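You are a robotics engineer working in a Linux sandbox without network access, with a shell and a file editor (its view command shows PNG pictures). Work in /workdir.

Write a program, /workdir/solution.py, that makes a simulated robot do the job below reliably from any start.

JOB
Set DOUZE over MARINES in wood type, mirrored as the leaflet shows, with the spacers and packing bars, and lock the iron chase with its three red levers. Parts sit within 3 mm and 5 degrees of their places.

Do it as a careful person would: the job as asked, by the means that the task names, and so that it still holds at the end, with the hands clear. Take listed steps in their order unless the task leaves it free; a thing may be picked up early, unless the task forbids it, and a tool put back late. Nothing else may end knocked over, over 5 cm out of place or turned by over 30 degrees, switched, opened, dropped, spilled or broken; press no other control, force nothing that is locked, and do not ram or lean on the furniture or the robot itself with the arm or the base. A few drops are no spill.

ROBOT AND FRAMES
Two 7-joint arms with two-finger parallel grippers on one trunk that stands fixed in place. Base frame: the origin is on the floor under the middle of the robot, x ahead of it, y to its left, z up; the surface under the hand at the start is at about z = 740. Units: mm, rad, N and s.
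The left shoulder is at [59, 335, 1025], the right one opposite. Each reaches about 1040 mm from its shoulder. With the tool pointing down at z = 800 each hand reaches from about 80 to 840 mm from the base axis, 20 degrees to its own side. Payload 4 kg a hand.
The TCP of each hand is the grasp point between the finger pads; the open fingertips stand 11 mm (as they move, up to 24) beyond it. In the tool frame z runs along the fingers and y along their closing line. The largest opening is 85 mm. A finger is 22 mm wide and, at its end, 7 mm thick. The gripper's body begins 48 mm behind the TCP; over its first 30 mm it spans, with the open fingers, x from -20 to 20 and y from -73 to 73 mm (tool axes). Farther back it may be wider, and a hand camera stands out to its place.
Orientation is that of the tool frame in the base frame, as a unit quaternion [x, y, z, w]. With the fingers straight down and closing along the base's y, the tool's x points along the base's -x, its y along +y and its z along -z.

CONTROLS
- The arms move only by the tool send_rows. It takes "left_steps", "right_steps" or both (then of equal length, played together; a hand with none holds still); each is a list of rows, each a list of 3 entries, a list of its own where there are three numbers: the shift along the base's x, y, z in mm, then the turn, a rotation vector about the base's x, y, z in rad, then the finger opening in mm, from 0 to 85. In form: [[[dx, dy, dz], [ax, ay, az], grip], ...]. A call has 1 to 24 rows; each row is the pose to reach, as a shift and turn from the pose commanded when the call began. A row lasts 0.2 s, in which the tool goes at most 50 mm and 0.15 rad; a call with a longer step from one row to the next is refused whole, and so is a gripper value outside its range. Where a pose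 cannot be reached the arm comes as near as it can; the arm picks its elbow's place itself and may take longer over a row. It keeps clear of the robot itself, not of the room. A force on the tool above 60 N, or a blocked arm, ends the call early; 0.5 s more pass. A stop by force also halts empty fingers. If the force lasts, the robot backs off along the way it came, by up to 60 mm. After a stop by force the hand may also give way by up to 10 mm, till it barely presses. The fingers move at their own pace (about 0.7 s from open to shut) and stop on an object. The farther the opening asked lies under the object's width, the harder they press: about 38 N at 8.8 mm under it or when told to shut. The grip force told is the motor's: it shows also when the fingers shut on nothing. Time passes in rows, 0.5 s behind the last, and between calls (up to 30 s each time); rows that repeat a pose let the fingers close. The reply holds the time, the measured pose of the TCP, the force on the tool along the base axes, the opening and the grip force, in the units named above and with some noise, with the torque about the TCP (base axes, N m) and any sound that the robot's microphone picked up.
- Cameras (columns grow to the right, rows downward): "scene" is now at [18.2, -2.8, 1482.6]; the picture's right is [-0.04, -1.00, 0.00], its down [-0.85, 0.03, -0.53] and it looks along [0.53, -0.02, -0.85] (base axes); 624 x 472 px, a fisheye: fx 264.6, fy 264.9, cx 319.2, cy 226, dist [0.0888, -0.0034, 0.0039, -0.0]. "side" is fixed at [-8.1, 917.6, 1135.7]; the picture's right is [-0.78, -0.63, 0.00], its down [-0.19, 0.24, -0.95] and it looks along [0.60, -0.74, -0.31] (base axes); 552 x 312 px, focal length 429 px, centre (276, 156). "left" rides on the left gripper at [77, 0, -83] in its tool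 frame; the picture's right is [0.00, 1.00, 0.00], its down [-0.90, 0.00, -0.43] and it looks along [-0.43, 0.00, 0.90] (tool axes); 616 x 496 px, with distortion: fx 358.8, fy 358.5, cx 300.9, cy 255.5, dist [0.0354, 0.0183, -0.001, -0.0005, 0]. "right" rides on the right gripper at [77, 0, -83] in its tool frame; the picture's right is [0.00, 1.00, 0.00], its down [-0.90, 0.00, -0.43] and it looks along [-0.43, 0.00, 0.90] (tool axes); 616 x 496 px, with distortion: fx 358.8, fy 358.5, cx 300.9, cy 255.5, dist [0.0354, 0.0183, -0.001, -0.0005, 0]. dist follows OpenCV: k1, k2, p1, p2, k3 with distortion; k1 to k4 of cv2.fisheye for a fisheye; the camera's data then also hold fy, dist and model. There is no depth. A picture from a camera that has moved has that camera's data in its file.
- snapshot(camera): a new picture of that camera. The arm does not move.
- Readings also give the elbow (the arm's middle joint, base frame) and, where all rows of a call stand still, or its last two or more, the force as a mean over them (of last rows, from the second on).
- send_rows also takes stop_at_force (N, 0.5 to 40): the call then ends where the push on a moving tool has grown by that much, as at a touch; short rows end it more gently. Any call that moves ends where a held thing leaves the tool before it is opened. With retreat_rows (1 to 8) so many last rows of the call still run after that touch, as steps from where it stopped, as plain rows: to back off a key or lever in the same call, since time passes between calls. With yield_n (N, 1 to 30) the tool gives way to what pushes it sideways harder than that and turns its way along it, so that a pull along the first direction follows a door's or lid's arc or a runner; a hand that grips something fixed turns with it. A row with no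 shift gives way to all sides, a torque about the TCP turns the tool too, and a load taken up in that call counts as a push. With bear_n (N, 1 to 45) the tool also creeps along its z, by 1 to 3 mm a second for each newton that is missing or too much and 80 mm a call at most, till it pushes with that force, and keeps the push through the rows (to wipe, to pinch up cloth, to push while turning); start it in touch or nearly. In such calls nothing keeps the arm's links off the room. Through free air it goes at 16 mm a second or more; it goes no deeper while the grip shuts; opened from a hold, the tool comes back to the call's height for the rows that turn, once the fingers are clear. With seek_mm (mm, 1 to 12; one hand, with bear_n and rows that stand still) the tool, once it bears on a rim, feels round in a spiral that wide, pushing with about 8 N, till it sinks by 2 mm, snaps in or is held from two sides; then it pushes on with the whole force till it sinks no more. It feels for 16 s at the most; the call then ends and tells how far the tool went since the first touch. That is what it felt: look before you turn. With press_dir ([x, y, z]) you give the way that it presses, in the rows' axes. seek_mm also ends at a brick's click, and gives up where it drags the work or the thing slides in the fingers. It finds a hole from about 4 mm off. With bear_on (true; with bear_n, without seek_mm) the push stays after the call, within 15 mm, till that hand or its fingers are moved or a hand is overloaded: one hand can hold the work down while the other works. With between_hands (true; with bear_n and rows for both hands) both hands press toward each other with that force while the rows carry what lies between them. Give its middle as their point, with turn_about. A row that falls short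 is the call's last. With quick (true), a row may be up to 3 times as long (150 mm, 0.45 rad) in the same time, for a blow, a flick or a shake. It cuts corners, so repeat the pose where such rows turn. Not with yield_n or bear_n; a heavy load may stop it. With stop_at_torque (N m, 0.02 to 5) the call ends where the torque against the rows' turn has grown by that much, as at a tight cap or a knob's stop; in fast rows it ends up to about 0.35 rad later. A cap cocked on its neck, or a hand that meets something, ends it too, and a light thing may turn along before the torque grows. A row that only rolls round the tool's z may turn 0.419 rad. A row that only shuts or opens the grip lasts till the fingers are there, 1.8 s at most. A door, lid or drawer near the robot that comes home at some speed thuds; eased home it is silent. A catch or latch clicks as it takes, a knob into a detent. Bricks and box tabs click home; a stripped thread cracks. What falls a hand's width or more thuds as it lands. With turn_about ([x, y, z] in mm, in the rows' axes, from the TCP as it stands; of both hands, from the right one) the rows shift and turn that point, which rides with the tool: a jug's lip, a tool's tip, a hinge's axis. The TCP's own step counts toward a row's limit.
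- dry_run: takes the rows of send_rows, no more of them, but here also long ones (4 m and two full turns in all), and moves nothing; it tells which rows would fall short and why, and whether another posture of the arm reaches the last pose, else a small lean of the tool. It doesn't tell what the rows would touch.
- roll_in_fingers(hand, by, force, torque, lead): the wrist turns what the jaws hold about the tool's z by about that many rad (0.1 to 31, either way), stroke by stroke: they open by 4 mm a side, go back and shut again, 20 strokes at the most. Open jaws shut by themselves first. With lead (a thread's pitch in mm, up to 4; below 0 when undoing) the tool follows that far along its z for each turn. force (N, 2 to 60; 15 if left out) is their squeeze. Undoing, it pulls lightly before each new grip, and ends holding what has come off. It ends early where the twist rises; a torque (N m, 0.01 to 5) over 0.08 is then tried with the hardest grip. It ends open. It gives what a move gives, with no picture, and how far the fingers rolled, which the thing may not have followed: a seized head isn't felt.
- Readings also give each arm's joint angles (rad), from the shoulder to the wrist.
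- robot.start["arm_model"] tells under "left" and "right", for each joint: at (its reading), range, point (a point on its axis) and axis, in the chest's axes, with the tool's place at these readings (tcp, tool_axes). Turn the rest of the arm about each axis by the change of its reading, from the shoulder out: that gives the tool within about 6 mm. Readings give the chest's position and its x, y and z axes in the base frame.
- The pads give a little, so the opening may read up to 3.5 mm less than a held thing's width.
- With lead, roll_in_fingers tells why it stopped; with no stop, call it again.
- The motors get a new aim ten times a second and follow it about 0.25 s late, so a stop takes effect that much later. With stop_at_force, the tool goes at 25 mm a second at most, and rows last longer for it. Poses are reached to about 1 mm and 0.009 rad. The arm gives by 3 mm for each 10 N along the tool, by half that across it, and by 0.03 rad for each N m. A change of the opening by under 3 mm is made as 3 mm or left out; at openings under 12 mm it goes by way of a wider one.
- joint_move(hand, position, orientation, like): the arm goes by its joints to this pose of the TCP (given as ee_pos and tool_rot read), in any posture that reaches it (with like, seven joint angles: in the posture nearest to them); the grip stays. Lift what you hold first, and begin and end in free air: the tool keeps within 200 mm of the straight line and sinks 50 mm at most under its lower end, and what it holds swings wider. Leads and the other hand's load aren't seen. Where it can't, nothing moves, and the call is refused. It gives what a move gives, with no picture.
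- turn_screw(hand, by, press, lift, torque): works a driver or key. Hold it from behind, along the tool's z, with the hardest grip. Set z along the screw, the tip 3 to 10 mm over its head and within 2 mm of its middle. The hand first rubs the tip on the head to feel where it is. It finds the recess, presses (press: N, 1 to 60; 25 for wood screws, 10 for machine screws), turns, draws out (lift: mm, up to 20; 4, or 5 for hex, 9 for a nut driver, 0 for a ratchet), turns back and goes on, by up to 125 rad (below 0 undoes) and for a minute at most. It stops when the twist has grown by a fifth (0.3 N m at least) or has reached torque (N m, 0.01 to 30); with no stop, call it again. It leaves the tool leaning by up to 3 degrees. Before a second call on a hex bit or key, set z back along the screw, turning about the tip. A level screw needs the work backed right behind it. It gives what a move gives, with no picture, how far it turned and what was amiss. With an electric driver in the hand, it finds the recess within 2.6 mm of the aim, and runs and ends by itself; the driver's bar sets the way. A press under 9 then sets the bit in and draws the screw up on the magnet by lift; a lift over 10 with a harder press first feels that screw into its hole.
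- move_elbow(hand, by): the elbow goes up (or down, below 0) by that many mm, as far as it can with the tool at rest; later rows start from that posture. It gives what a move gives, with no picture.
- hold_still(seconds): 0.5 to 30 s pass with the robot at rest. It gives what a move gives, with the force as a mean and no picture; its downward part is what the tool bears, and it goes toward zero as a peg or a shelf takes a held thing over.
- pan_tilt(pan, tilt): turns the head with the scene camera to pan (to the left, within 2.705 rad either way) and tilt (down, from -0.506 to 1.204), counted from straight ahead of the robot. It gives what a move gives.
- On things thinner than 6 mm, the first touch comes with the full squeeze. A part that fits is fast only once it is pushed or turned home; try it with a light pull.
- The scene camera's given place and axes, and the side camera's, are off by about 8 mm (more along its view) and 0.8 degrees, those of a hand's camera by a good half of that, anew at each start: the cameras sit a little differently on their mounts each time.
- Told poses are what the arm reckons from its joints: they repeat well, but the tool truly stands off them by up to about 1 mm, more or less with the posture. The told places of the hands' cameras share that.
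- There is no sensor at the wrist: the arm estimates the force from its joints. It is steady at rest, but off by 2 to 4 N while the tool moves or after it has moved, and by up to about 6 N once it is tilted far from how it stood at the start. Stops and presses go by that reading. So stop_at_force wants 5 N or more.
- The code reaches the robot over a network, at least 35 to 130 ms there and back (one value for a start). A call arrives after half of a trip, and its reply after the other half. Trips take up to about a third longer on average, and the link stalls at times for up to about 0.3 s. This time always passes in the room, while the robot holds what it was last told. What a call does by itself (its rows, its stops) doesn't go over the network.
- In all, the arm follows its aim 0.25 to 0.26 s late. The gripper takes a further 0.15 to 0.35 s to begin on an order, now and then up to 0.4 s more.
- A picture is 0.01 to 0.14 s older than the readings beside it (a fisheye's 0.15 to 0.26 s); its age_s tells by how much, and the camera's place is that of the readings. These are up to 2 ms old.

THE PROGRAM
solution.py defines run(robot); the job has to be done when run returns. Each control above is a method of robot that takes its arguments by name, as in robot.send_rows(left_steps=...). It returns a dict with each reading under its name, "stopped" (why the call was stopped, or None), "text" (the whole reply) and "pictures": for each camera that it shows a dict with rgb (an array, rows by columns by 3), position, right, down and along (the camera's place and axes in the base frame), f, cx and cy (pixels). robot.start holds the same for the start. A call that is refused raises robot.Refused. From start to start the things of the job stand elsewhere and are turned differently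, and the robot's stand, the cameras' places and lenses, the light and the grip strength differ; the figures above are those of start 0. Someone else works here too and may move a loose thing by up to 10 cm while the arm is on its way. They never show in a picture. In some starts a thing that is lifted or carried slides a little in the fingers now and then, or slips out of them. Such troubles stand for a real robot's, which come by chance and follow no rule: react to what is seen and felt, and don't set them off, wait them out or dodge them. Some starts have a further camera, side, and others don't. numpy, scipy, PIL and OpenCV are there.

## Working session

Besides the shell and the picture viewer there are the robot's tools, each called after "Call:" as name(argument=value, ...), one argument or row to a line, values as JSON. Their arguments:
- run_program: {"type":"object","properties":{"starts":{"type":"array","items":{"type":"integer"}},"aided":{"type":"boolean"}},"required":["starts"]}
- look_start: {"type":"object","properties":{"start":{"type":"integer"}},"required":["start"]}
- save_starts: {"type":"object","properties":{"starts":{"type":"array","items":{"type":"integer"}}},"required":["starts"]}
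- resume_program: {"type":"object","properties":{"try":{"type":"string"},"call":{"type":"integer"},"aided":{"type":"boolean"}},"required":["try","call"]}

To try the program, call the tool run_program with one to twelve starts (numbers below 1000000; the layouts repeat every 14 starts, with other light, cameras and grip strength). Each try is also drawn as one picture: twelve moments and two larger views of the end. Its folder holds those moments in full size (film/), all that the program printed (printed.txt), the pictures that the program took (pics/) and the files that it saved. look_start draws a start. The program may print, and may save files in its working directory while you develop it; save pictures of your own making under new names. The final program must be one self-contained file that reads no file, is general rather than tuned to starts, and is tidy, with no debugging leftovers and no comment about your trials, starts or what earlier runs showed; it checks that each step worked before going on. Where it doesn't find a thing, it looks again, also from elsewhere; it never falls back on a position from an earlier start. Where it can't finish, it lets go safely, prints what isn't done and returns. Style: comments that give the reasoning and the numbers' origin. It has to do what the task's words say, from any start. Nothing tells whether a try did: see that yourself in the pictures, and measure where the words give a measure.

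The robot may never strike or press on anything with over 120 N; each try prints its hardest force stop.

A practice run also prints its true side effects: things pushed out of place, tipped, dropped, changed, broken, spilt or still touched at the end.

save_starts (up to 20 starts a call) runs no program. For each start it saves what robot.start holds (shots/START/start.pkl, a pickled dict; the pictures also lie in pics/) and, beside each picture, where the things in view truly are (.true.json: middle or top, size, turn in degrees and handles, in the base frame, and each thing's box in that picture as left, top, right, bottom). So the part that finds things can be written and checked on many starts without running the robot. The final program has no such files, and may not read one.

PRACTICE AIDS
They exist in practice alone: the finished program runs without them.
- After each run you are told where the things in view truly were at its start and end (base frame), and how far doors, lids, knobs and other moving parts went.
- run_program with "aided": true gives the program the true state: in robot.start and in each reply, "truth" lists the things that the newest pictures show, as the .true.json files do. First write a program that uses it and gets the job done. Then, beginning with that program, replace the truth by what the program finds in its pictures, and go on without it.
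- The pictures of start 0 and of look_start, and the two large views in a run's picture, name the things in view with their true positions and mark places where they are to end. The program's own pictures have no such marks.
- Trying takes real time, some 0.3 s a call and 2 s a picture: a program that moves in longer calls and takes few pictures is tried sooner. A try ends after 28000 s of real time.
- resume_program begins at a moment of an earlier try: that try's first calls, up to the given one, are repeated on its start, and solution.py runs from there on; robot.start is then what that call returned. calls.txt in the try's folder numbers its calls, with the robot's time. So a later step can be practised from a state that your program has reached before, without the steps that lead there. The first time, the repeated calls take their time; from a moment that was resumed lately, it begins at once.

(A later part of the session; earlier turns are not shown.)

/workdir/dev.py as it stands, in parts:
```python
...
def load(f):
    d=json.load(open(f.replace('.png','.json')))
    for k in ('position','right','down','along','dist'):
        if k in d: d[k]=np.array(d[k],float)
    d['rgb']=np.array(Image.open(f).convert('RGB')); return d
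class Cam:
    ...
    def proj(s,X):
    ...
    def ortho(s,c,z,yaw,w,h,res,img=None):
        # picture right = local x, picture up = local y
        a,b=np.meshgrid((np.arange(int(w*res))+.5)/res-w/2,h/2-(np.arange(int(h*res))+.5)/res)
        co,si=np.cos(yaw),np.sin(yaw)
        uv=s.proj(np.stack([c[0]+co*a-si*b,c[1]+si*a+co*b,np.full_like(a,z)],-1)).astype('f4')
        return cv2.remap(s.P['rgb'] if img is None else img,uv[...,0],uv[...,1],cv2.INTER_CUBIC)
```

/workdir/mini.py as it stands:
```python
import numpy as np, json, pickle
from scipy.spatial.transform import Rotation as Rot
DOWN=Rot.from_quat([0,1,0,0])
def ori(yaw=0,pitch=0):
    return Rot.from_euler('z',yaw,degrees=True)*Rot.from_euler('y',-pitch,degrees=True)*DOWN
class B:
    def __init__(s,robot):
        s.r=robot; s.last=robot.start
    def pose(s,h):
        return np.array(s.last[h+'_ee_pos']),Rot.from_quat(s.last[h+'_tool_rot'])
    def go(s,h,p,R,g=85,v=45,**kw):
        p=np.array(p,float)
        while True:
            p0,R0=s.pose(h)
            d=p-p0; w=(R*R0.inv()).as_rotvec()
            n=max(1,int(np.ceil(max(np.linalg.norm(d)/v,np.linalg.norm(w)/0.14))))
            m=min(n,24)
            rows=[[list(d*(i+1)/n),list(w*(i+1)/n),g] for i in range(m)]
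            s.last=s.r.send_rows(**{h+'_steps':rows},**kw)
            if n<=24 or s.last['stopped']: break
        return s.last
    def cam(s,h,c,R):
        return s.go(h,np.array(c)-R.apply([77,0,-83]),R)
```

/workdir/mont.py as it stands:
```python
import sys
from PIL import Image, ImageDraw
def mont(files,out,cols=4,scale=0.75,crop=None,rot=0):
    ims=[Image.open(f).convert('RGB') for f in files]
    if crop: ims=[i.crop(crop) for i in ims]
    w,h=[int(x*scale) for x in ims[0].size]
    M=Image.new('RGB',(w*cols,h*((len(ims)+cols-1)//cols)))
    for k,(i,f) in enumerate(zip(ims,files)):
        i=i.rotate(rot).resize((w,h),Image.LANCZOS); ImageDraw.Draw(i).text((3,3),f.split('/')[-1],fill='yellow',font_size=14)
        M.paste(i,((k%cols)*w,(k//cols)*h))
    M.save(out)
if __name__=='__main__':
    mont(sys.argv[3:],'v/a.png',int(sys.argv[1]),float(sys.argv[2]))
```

View /workdir/v/a.png

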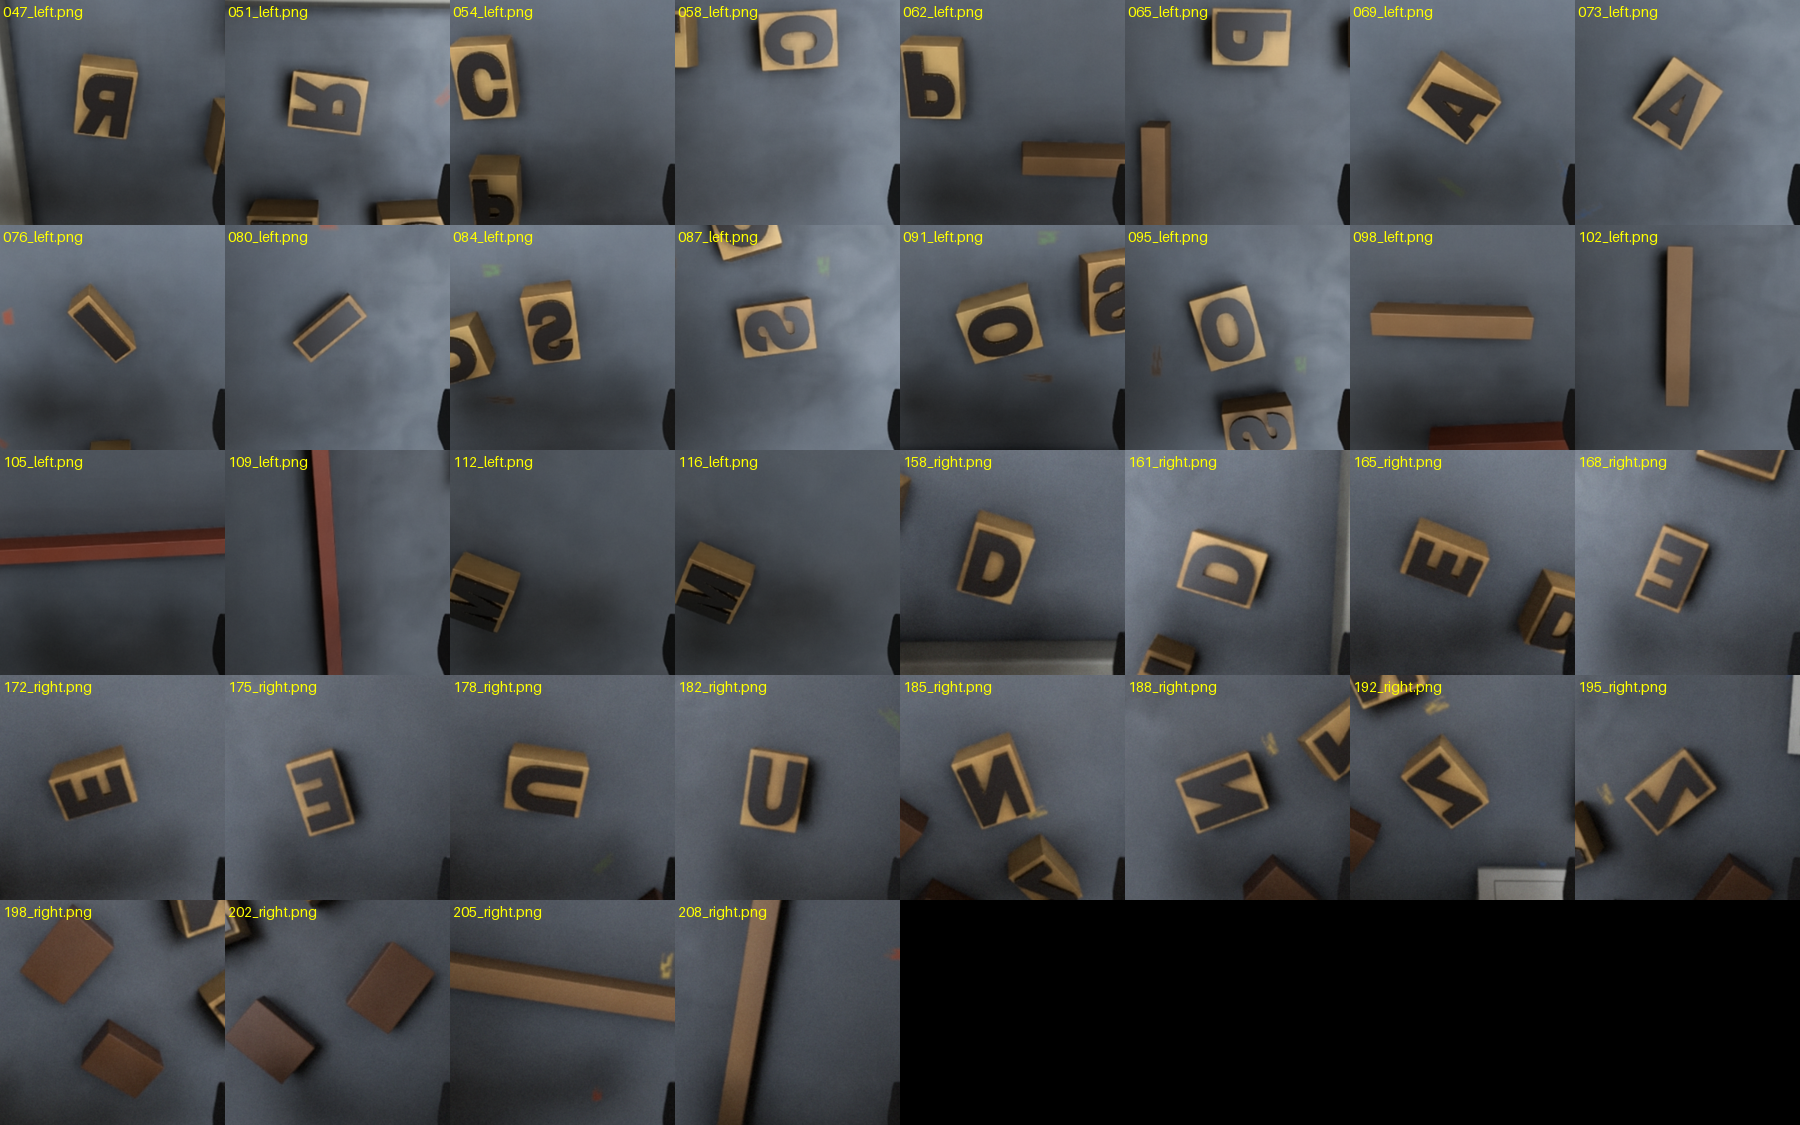

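View /workdir/v/b.png

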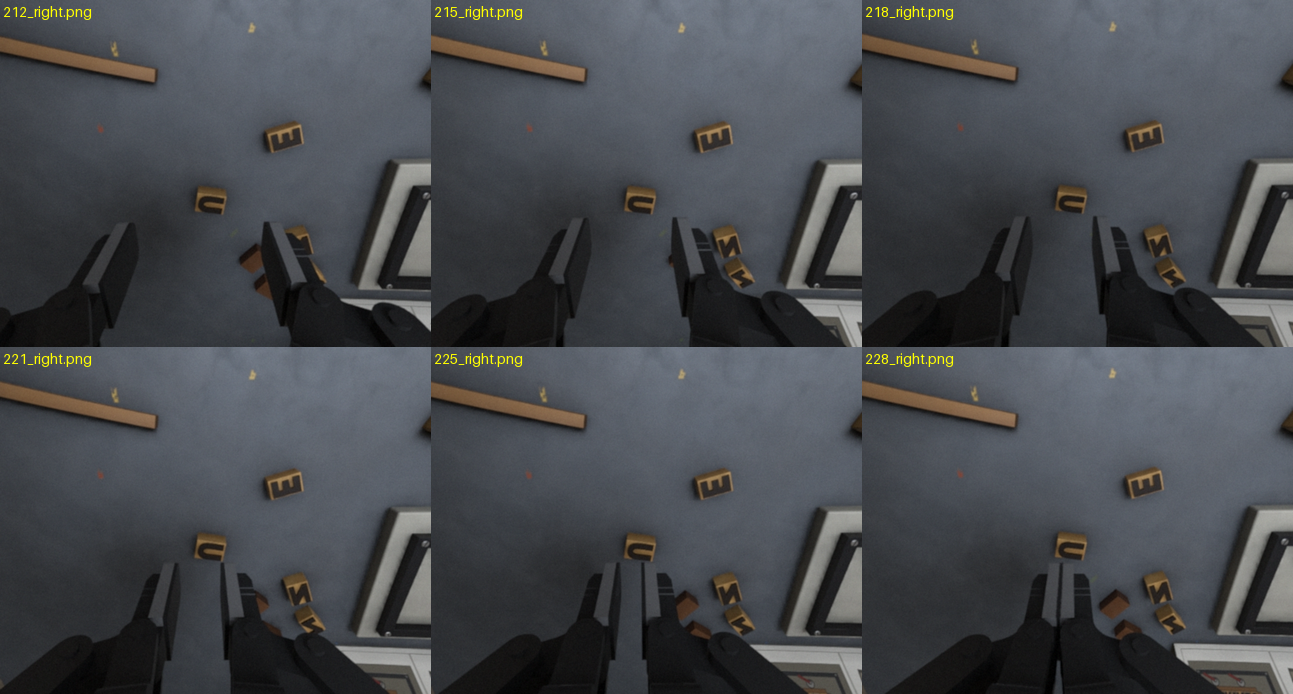

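```bash
cd /workdir; export OMP_NUM_THREADS=1; sed -n 31,32p runs/004_start0/printed.txt; cat > gl0.py <<'EOF'
from dev import *
D={'left':np.array([2.38,2.8,-3.07,-.002,.0036,-.0058]),'right':np.array([5.15,-1.98,2.94,.0014,.0041,.0098])}
T=json.load(open('shots/0/pics/000_scene.true.json'))['things']
T={t['name'].split()[1].upper()+('2' if t['centre'][0]==394 else ''):t for t in T if t['name'].startswith('letter')}
T['C']=dict(centre=[511,353],yaw=92,size=[27,36]); T['P']=dict(centre=[580,355],yaw=92,size=[25,36])
V=dict(R=('047_left','051_left'),C=('054_left','058_left'),P=('062_left','065_left'),A=('069_left','073_left'),I=('076_left','080_left'),S=('084_left','087_left'),O=('091_left','095_left'),M=('112_left','116_left'),D=('158_right','161_right'),E2=('165_right','168_right'),E=('172_right','175_right'),U=('178_right','182_right'),N=('185_right','188_right'),Z=('192_right','195_right'))
if __name__=='__main__':
  ims=[]
  for k,fs in V.items():
    col=[]
    for f in fs:
        c=Cam(load(f'runs/004_start0/pics/{f}.png'),D[f[4:]]); t=T[k]
        o=c.ortho(t['centre'],763,np.radians(t['yaw']),48,52,5).copy(); w=t['size'][0]
        cv2.rectangle(o,(int(120-w*2.5),40),(int(120+w*2.5),220),(0,255,0),1); col.append(o)
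    ims.append(np.vstack(col))
  Image.fromarray(np.vstack([np.hstack(ims[:7]),np.hstack(ims[7:])])).save('v/a.png')
EOF
python3 gl0.py
```

```text
left 0 10 None [-39.6  34.   -5.9] [-0.147, 1.424, -0.775, 0.024, 0.724, 1.599, 2.873]
left 40 10 None [-36.2  32.7  -4.9] [-0.127, 1.426, -0.761, 0.019, 0.735, 1.587, 2.806]
```

View /workdir/v/a.png

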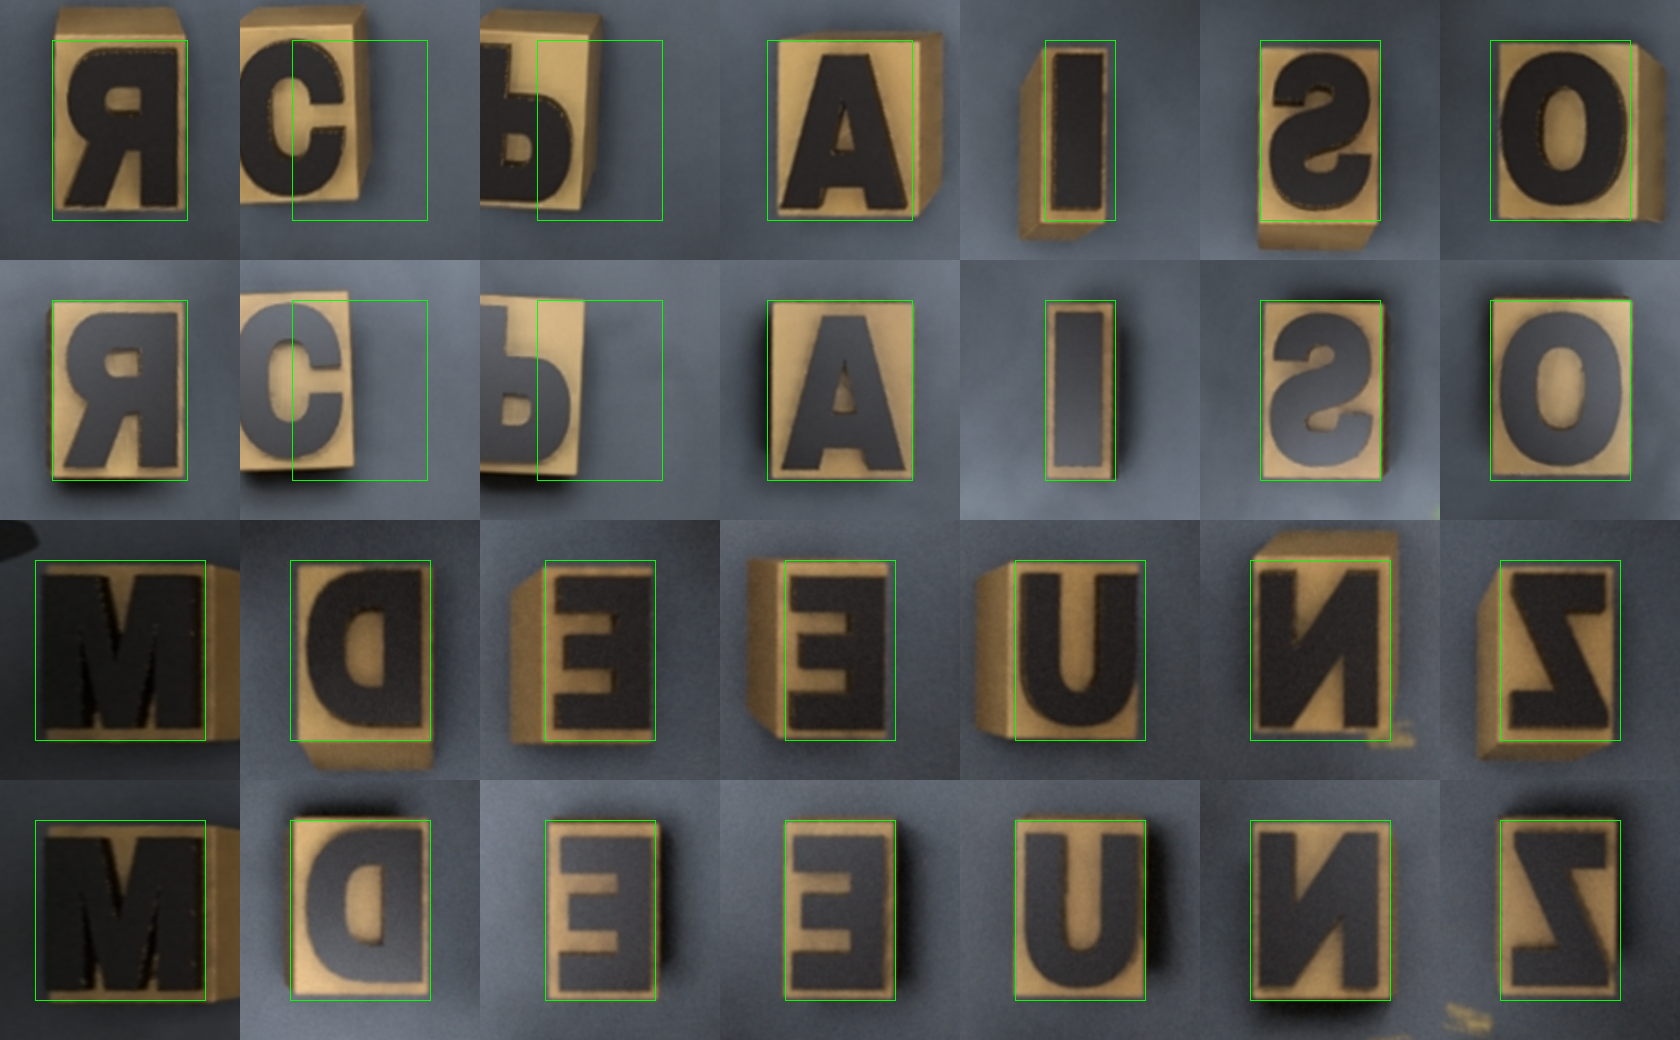

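```bash
cd /workdir; cat mini.py > solution.py; cat >> solution.py <<'EOF'
def run(robot):
    b=B(robot)
    def look(h,t,yaw,pitch,dist,g=85):
        R=ori(yaw,pitch); c=np.array(t)-dist*R.apply([-0.43,0,0.903])
        r=b.go(h,c-R.apply([77,0,-83]),R,g)
        robot.snapshot(camera=h)
    def touch(h,x,y,z0,yaw,g):
        b.go(h,[x,y,z0+40],ori(yaw),g); b.go(h,[x,y,z0],ori(yaw),g); r=b.last=robot.hold_still(seconds=.5); f0=r[h+'_ft_force']
        r=b.last=robot.send_rows(**{h+'_steps':[[[0,0,-1.5*(i+1)],[0,0,0],g] for i in range(16)]},stop_at_force=8)
        q=b.last=robot.hold_still(seconds=.5)
        print('touch',h,x,y,g,r['stopped'],f0,r[h+'_ee_pos'],r[h+'_ft_force'],q[h+'_ee_pos'],q[h+'_ft_force'])
        q=b.last=robot.send_rows(**{h+'_steps':[[[0,0,0],[0,0,0],g]]*2}); print('   zero',q[h+'_ee_pos'],q[h+'_ft_force'])
        q=b.last=robot.send_rows(**{h+'_steps':[[[0,0,-2],[0,0,0],g]]*3}); print('   -2',q[h+'_ee_pos'],q[h+'_ft_force'])
        q=b.last=robot.send_rows(**{h+'_steps':[[[0,0,40],[0,0,0],g]]*3}); print('   +40',q[h+'_ee_pos'],q[h+'_ft_force'])
    b.go('right',[450,-400,1005],ori(-90))
    b.go('left',[450,200,900],ori(90))
    for g,z in ((0,774),(30,774),(50,772),(85,762)): touch('left',450,200,z,90,g)
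    b.go('left',[600,50,850],ori(90),0)
    touch('left',610,50,794,90,0)
    touch('left',661,50,806,90,0)
    b.go('left',[600,50,900],ori(90),0)
    b.go('left',[600,50,900],ori(180),85)
    for t,a in (([545,40,765],(180,-30,160)),([615,160,765],(180,-30,160)),([545,40,765],(180,10,160)),([615,160,765],(180,10,160)),([615,160,765],(90,15,170)),([545,0,765],(90,15,170))):
        look('left',t,*a)
    for t in ([557,267,763],[514,337,763],[583,339,763],[457,485,763],[405,332,763],[373,161,763],[390,108,763],[860,389,763]):
        look('left',t,np.degrees(np.arctan2(t[1]-335,t[0]-60))+180,-25.5,145)
    b.go('left',[450,200,900],ori(180),85)
    b.go('left',[450,100,860],ori(90,-90),85)
    for g in (85,40,0):
        b.go('left',[450,100,860],ori(90,-90),g)
        look('right',[450,110,860],-90,-25.5,230)
    b.go('right',[450,-200,1050],ori(-90))
    b.go('left',[450,100,880],ori(90,-90)*Rot.from_euler('z',-90,degrees=True),0)
    look('right',[430,150,880],-90,-25.5,250)
    b.go('right',[450,-200,1050],ori(-90))
    b.go('left',[450,400,1000],ori(90),85)
    b.go('right',[450,-200,950],ori(-180))
    for t in ([427,6,763],[394,-53,763],[453,-211,763],[535,-295,763],[603,-174,763],[662,-148,763]):
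        look('right',t,np.degrees(np.arctan2(t[1]+335,t[0]-60))-180,-25.5,145)
    b.go('right',[600,50,900],ori(-180),0); b.go('right',[600,50,900],ori(-90),0)
    touch('right',610,50,794,-90,0)
    # swing the right lever with shut fingers
    piv=np.array([653.7-108.5,-44.15+45])
    def at(a): return [*(piv+30*np.array([np.cos(np.radians(a)),np.sin(np.radians(a))])),800]
    a0=88
    b.go('right',np.add(at(a0),[0,0,40]),ori(a0-270),0); b.go('right',at(a0),ori(a0-270),0)
    for a in range(a0+10,250,10):
        r=b.go('right',at(a),ori(a-270),0,v=3,stop_at_force=20); print(a,r['stopped'],r['right_ee_pos'],r['right_ft_force'],[k for k in r if 'sound' in k or 'hear' in k])
        if r['stopped']: print(r['text']); break
    b.go('right',np.add(b.pose('right')[0],[0,0,60]),b.pose('right')[1],0)
    look('right',[545,20,765],-180,-30,160)
EOF
```

```text
(no output)
```

Call:
run_program(
  starts=[0],
)

```text
start 0: the program ran to its end; ended at 198 s after 142 calls; force stops 0; side effects: none; picture: runs/005_start0/film.png
truly, at the start (base frame, mm): blank spacer middle [635.0, -232.0, 748.0], turned 48.0 degrees; letter d block middle [427.0, 6.0, 752.0], turned -108.0 degrees; letter o block middle [390.0, 108.0, 752.0], turned -163.0 degrees; letter u block middle [535.0, -295.0, 752.0], turned -9.0 degrees; letter z block middle [662.0, -148.0, 752.0], turned -51.0 degrees; letter e block middle [453.0, -211.0, 752.0], turned 17.0 degrees; blank spacer middle [692.0, -206.0, 748.0], turned -36.0 degrees; letter m block middle [860.0, 389.0, 752.0], turned -180.0 degrees; letter a block middle [457.0, 485.0, 752.0], turned 146.0 degrees; letter r block middle [557.0, 267.0, 752.0], turned 83.0 degrees; letter i block middle [405.0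, 332.0, 752.0], turned -49.0 degrees; letter n block middle [603.0, -174.0, 752.0], turned 110.0 degrees; letter e block middle [394.0, -53.0, 752.0], turned -23.0 degrees; letter s block middle [373.0, 161.0, 752.0], turned -81.0 degrees; thin spacing strip middle [703.0, 497.0, 748.0], turned 94.0 degrees; short packing bar middle [629.0, 422.0, 748.0], turned 89.0 degrees
truly, at the end (base frame, mm): blank spacer middle [635.0, -232.0, 748.0], turned 48.0 degrees; letter d block middle [427.0, 6.0, 752.0], turned -108.0 degrees; letter o block middle [390.0, 108.0, 752.0], turned -163.0 degrees; letter u block middle [535.0, -295.0, 752.0], turned -9.0 degrees; letter z block middle [662.0, -148.0, 752.0], turned -51.0 degrees; letter e block middle [453.0, -211.0, 752.0], turned 17.0 degrees; blank spacer middle [692.0, -206.0, 748.0], turned -36.0 degrees; letter m block middle [860.0, 389.0, 752.0], turned -180.0 degrees; letter a block middle [457.0, 485.0, 752.0], turned 146.0 degrees; letter r block middle [557.0, 267.0, 752.0], turned 83.0 degrees; letter i block middle [405.0, 332.0, 752.0], turned -49.0 degrees; letter n block middle [603.0, -174.0, 752.0], turned 110.0 degrees; letter e block middle [394.0, -53.0, 752.0], turned -23.0 degrees; letter s block middle [373.0, 161.0, 752.0], turned -81.0 degrees; thin spacing strip middle [703.0, 497.0, 748.0], turned 94.0 degrees; short packing bar middle [641.0, 341.0, 748.0], turned 88.0 degrees
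96.2] [1.0, 1.0, 0.7] [661.6, 49.9, 796.2] [1.3, 0.7, -0.1]
   zero [661.6, 49.9, 796.2] [1.3, 0.7, 0.0]
   -2 [661.7, 49.8, 796.2] [0.3, 1.3, 2.9]
   +40 [661.8, 49.9, 834.8] [0.8, 0.2, -0.7]
touch right 610 50 0 stopped in row 13 (right hand): the force on the tool changed by as much as was asked; the commanded pose now lies on the row's line, as far along as the tool got [-1.3, -1.1, -0.3] [610.9, 49.2, 783.3] [-1.2, -1.3, 0.9] [611.0, 49.4, 783.3] [-0.8, -0.8, 0.1]
   zero [610.6, 49.3, 783.3] [0.3, -1.2, 1.9]
   -2 [610.5, 49.4, 783.3] [-1.3, -2.4, 5.0]
   +40 [610.5, 49.4, 820.3] [-0.5, 0.5, -1.4]
98 None [543.0, 32.2, 799.6] [3.5, 2.0, -2.3] []
108 None [536.9, 31.0, 799.7] [6.0, 8.2, -4.8] []
118 None [530.0, 27.1, 799.6] [3.6, 7.5, -4.3] []
128 None [525.4, 24.8, 800.0] [3.9, 6.5, -4.3] []
138 None [522.2, 22.7, 800.1] [2.1, 8.4, -2.9] []
148 None [518.3, 17.2, 800.3] [1.6, 9.8, -1.9] []
158 None [515.7, 12.4, 800.5] [-2.3, 7.8, -0.4] []
168 None [514.0, 7.1, 800.4] [-5.3, 6.9, 0.4] []
178 None [514.2, 1.2, 800.1] [-8.1, 7.4, 1.3] []
188 None [515.4, -4.3, 800.0] [-8.9, 5.8, 3.1] []
198 None [516.6, -8.3, 799.6] [-7.5, 5.4, 0.8] []
208 None [519.3, -13.5, 799.5] [-10.4, 7.3, 0.0] []
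218 None [518.1, -15.4, 799.8] [-11.9, 8.6, 0.1] []
228 None [517.3, -17.2, 799.6] [-22.8, 9.4, 0.0] []
238 None [517.0, -19.1, 799.9] [-32.9, 10.3, 3.2] []
248 stopped in row 7 (right hand): the arm was blocked (hand on something outside); the commanded pose is now the measured one [516.7, -20.1, 800.6] [-2.1, 0.2, 1.3] []
time_s: 191.8
left_ee_pos: [450.1, 399.7, 1000.3]
left_tool_rot: [0.709, -0.705, -0.001, 0.003]
left_ft_force: [-0.5, -0.7, -0.5]
left_moment: [0.16, -0.02, 0.04]
left_finger_gap: 85.2
left_gripper_force: 0.1
left_joint angles: [-0.606, 0.312, -0.559, 1.693, 0.173, 1.194, 1.569]
left_elbow: [160.1, 407.0, 1426.0]
right_ee_pos: [516.7, -20.1, 800.6]
right_tool_rot: [0.209, 0.977, 0.012, -0.036]
right_ft_force: [-2.1, 0.2, 1.3]
right_moment: [-0.04, 0.14, -0.15]
right_finger_gap: 0.0
right_gripper_force: 30.5
right_joint angles: [0.148, 1.019, -0.831, 1.368, 0.7, 1.093, 1.662]
right_elbow: [413.0, -285.1, 1249.1]
right joints allow a turn about the tool's z of: [5.934, -1.571]
chest position: [-0.0, -0.0, 1024.9]
chest axes: [[1.0, 0.0, 0.0], [0.0, 1.0, -0.0001], [0.0, 0.0001, 1.0]]
head pan, tilt: [-0.038, 1.014]
stops so far: 1
stopped in row 7 (right hand): the arm was blocked (hand on something outside); the commanded pose is now the measured one
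```

```bash
cd /workdir; d=$(ls -d runs/* | tail -1); echo $d; cut -c1-220 $d/printed.txt | head -48; ls $d/pics/*.png | sed 's/.*\///' | tr '\n' ' '
```

```text
runs/005_start0
touch left 450 200 0 stopped in row 10 (left hand): the force on the tool changed by as much as was asked; the commanded pose now lies on the row's line, as far along as the tool got [-1.1, -0.5, 0.1] [450.3, 200.4, 764.
   zero [450.4, 200.5, 764.4] [-0.1, 0.1, 0.5]
   -2 [450.4, 200.5, 764.3] [-0.9, 0.5, 4.8]
   +40 [450.7, 200.6, 802.3] [0.5, -0.6, -0.1]
touch left 450 200 30 stopped in row 11 (left hand): the force on the tool changed by as much as was asked; the commanded pose now lies on the row's line, as far along as the tool got [0.0, -0.5, 0.1] [450.7, 199.8, 764.
   zero [450.9, 199.7, 764.0] [-0.1, -1.1, 0.7]
   -2 [450.8, 199.7, 763.9] [0.6, -0.5, 4.3]
   +40 [450.4, 199.0, 802.0] [0.1, -1.1, -0.5]
touch left 450 200 50 stopped in row 5 (left hand): the force on the tool changed by as much as was asked; the commanded pose now lies on the row's line, as far along as the tool got [-0.5, 0.3, 7.1] [453.7, 200.2, 774.6
   zero [453.8, 200.2, 774.7] [-0.9, -0.7, 2.7]
   -2 [454.8, 199.8, 774.2] [-0.2, -0.5, 6.1]
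   +40 [454.3, 199.6, 812.1] [1.0, 0.0, -0.9]
touch left 450 200 85 stopped in row 5 (left hand): the force on the tool changed by as much as was asked; the commanded pose now lies on the row's line, as far along as the tool got [2.1, 2.2, 11.3] [456.7, 200.3, 767.5
   zero [456.6, 200.3, 767.6] [-0.1, -1.2, 3.1]
   -2 [458.0, 200.2, 766.8] [1.0, -0.3, 5.5]
   +40 [456.8, 200.5, 804.6] [0.7, 0.2, 0.3]
touch left 610 50 0 stopped in row 11 (left hand): the force on the tool changed by as much as was asked; the commanded pose now lies on the row's line, as far along as the tool got [2.3, -0.5, -0.2] [609.9, 50.3, 784.6]
   zero [610.1, 50.2, 784.6] [1.7, -0.6, 1.1]
   -2 [609.9, 50.2, 784.6] [2.3, -0.3, 3.8]
   +40 [609.8, 49.8, 822.9] [0.4, -0.6, 0.7]
touch left 661 50 0 stopped in row 12 (left hand): the force on the tool changed by as much as was asked; the commanded pose now lies on the row's line, as far along as the tool got [1.3, 0.2, -0.7] [661.5, 50.0, 796.2] 
   zero [661.6, 49.9, 796.2] [1.3, 0.7, 0.0]
   -2 [661.7, 49.8, 796.2] [0.3, 1.3, 2.9]
   +40 [661.8, 49.9, 834.8] [0.8, 0.2, -0.7]
touch right 610 50 0 stopped in row 13 (right hand): the force on the tool changed by as much as was asked; the commanded pose now lies on the row's line, as far along as the tool got [-1.3, -1.1, -0.3] [610.9, 49.2, 783
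   zero [610.6, 49.3, 783.3] [0.3, -1.2, 1.9]
   -2 [610.5, 49.4, 783.3] [-1.3, -2.4, 5.0]
   +40 [610.5, 49.4, 820.3] [-0.5, 0.5, -1.4]
98 None [543.0, 32.2, 799.6] [3.5, 2.0, -2.3] []
108 None [536.9, 31.0, 799.7] [6.0, 8.2, -4.8] []
118 None [530.0, 27.1, 799.6] [3.6, 7.5, -4.3] []
128 None [525.4, 24.8, 800.0] [3.9, 6.5, -4.3] []
138 None [522.2, 22.7, 800.1] [2.1, 8.4, -2.9] []
148 None [518.3, 17.2, 800.3] [1.6, 9.8, -1.9] []
158 None [515.7, 12.4, 800.5] [-2.3, 7.8, -0.4] []
168 None [514.0, 7.1, 800.4] [-5.3, 6.9, 0.4] []
178 None [514.2, 1.2, 800.1] [-8.1, 7.4, 1.3] []
188 None [515.4, -4.3, 800.0] [-8.9, 5.8, 3.1] []
198 None [516.6, -8.3, 799.6] [-7.5, 5.4, 0.8] []
208 None [519.3, -13.5, 799.5] [-10.4, 7.3, 0.0] []
218 None [518.1, -15.4, 799.8] [-11.9, 8.6, 0.1] []
228 None [517.3, -17.2, 799.6] [-22.8, 9.4, 0.0] []
238 None [517.0, -19.1, 799.9] [-32.9, 10.3, 3.2] []
248 stopped in row 7 (right hand): the arm was blocked (hand on something outside); the commanded pose is now the measured one [516.7, -20.1, 800.6] [-2.1, 0.2, 1.3] []
time_s: 191.8
left_ee_pos: [450.1, 399.7, 1000.3]
left_tool_rot: [0.709, -0.705, -0.001, 0.003]
left_ft_force: [-0.5, -0.7, -0.5]
000_left.png 000_right.png 000_scene.png 000_side.png 068_left.png 070_left.png 072_left.png 075_left.png 077_left.png 079_left.png 082_left.png 084_left.png 086_left.png 088_left.png 091_left.png 093_left.png 096_left.png 098_left.png 105_right.png 108_right.png 112_right.png 117_right.png 123_right.png 125_right.png 128_right.png 130_right.png 132_right.png 134_right.png 170_right.png 
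```

```bash
cd /workdir; p=runs/005_start0/pics; python3 mont.py 4 0.75 $p/068_left.png $p/072_left.png $p/075_left.png $p/079_left.png $p/105_right.png $p/108_right.png $p/112_right.png $p/117_right.png $p/170_right.png $p/098_left.png $p/084_left.png $p/134_right.png
```

```text
(no output)
```

View /workdir/v/a.png

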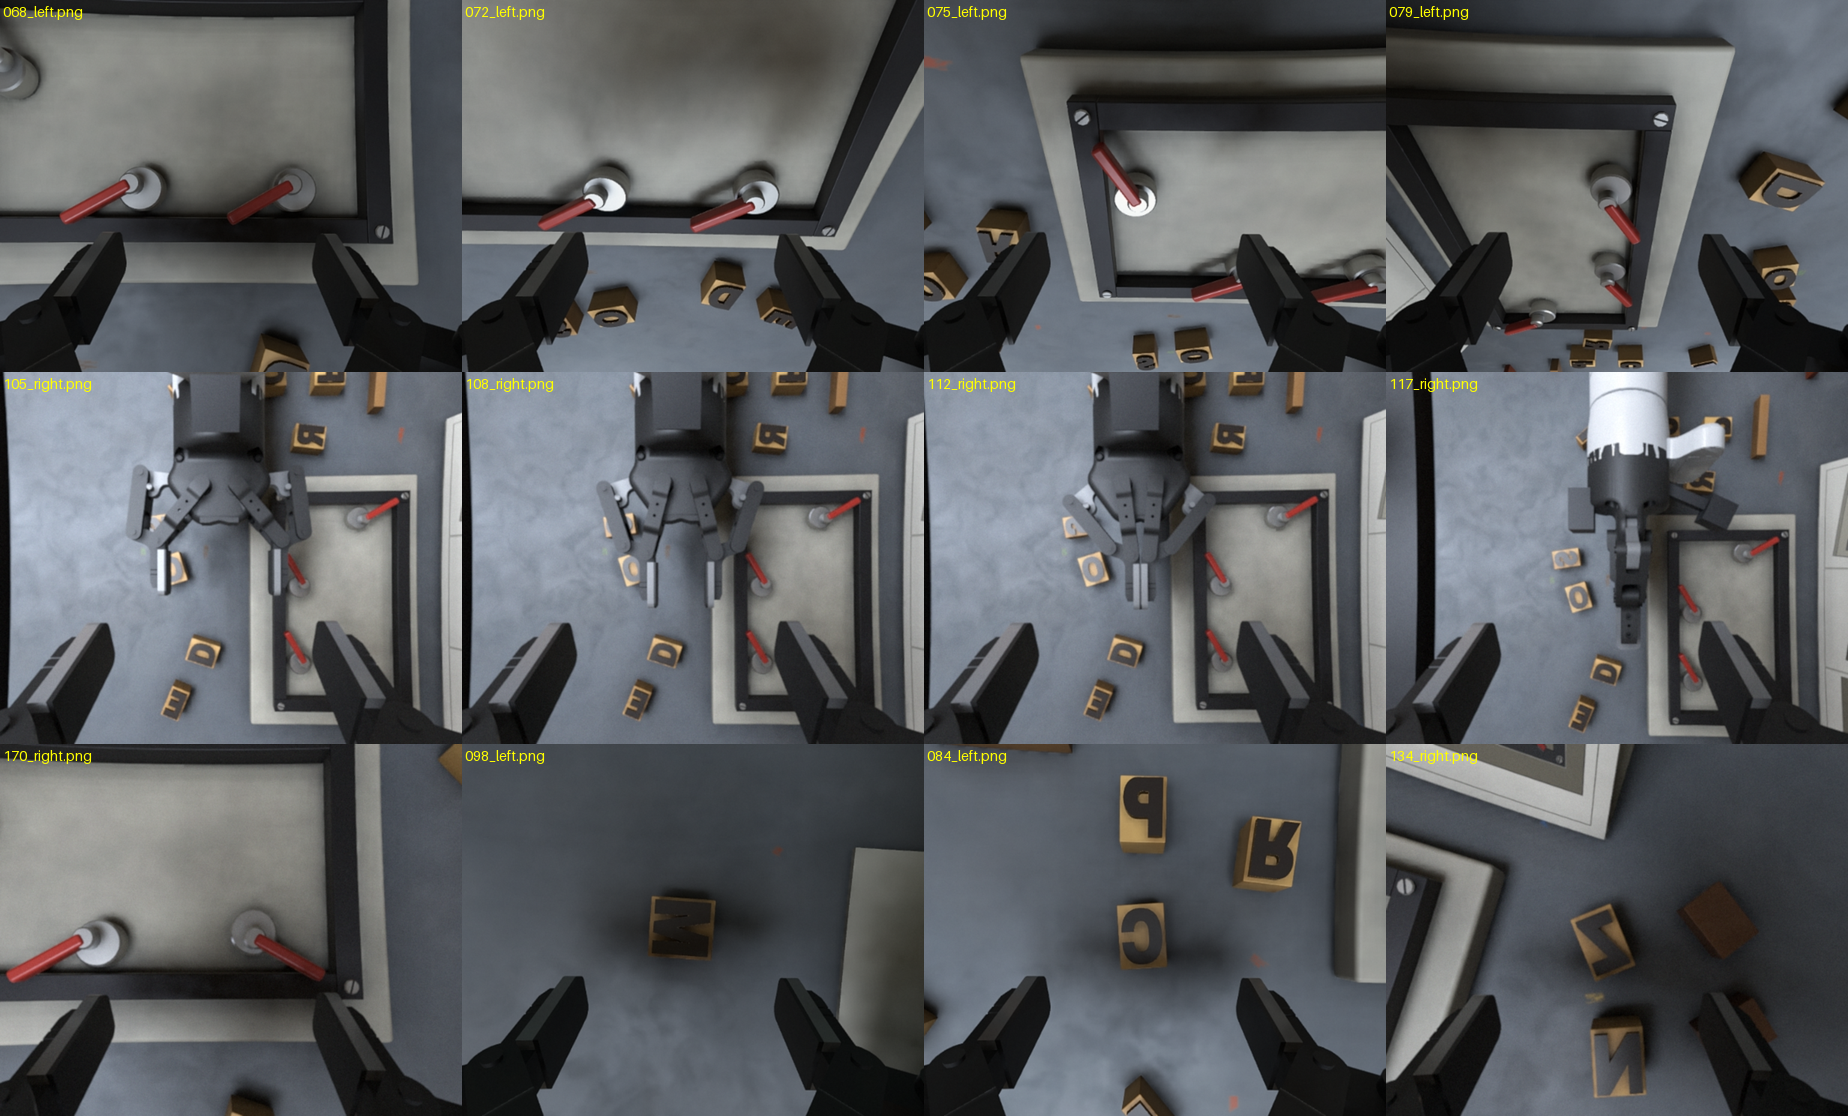

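```bash
cd /workdir; cat > prof.py <<'EOF'
from dev import *
from PIL import ImageDraw
D={'left':np.array([2.38,2.8,-3.07,-.002,.0036,-.0058]),'right':np.array([5.15,-1.98,2.94,.0014,.0041,.0098])}
ims=[]
for f,c,z,w,h,res in (('112',[450,120],860+8,130,110,5),('108',[450,120],860+8,130,110,5),('117',[470,195],880,216,260,2.115)):
    C=Cam(load(f'runs/005_start0/pics/{f}_right.png'),D['right'])
    o=C.ortho(c,z,0,w,h,res); o=(np.clip(o/255*1.5,0,1)**.8*255).astype('u1')
    im=Image.fromarray(o); d=ImageDraw.Draw(im); st=10 if res>3 else 20
    for a in range(-200,201,st):
        X=(450+a-c[0]+w/2)*res; d.line([X,0,X,2000],fill=(0,255,0),width=1); d.text((X+2,2),str(a),fill='red')
        Y=(c[1]+h/2-(100-a))*res; d.line([0,Y,2000,Y],fill=(0,255,0),width=1); d.text((2,Y+2),str(a),fill='red')
    im=Image.blend(im,Image.fromarray(o),.5)
    ims.append(np.array(im)[:549])
Image.fromarray(np.hstack(ims)).save('v/a.png')
ims=[]
for f in ('068_left','072_left','077_left','170_right'):
  C=Cam(load(f'runs/005_start0/pics/{f}.png'),D[f[4:]]+[0,0,-1.2,0,0,0]); im=Image.fromarray(C.P['rgb']).resize((616*3,496*3),Image.LANCZOS); d=ImageDraw.Draw(im)
  W=lambda u,v,z:np.stack(np.broadcast_arrays(653.7-v,-44.15+u,760+z),-1)
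  def poly(X,col): q=(C.proj(X)+.5)*3; d.line([tuple(p) for p in q],fill=col)
  t=np.linspace(0,2*np.pi,40); pts=[]
  for (u,v,a) in ((44.5,109,30 if f[:3]!='170' else 150),(133.5,109,30),(207,40,-60)):
    a=np.radians(a); e=4.5*np.array([np.cos(a+np.radians(120)),np.sin(a+np.radians(120))])
    for z in (0,10): poly(W(u+e[0]+12*np.cos(t),v+e[1]+12*np.sin(t),z),'lime')
    poly(W(u+5.5*np.cos(t),v+5.5*np.sin(t),22),'cyan')
    l=np.array([0,40,40,0,0]);s=np.array([-3.5,-3.5,3.5,3.5,-3.5])
    for z in (18,25): poly(W(u+l*np.cos(a)-s*np.sin(a),v+l*np.sin(a)+s*np.cos(a),z),'yellow')
  q=C.proj(W(*( (207,30,15) if f[:3]=='077' else (133+15,115,15) if f[:3]!='170' else (30,115,15))))*3
  ims.append(np.array(im.crop((int(q[0])-230,int(q[1])-190,int(q[0])+230,int(q[1])+190))))
Image.fromarray(np.hstack(ims)).save('v/b.png')
EOF
python3 prof.py
```

```text
(no output)
```

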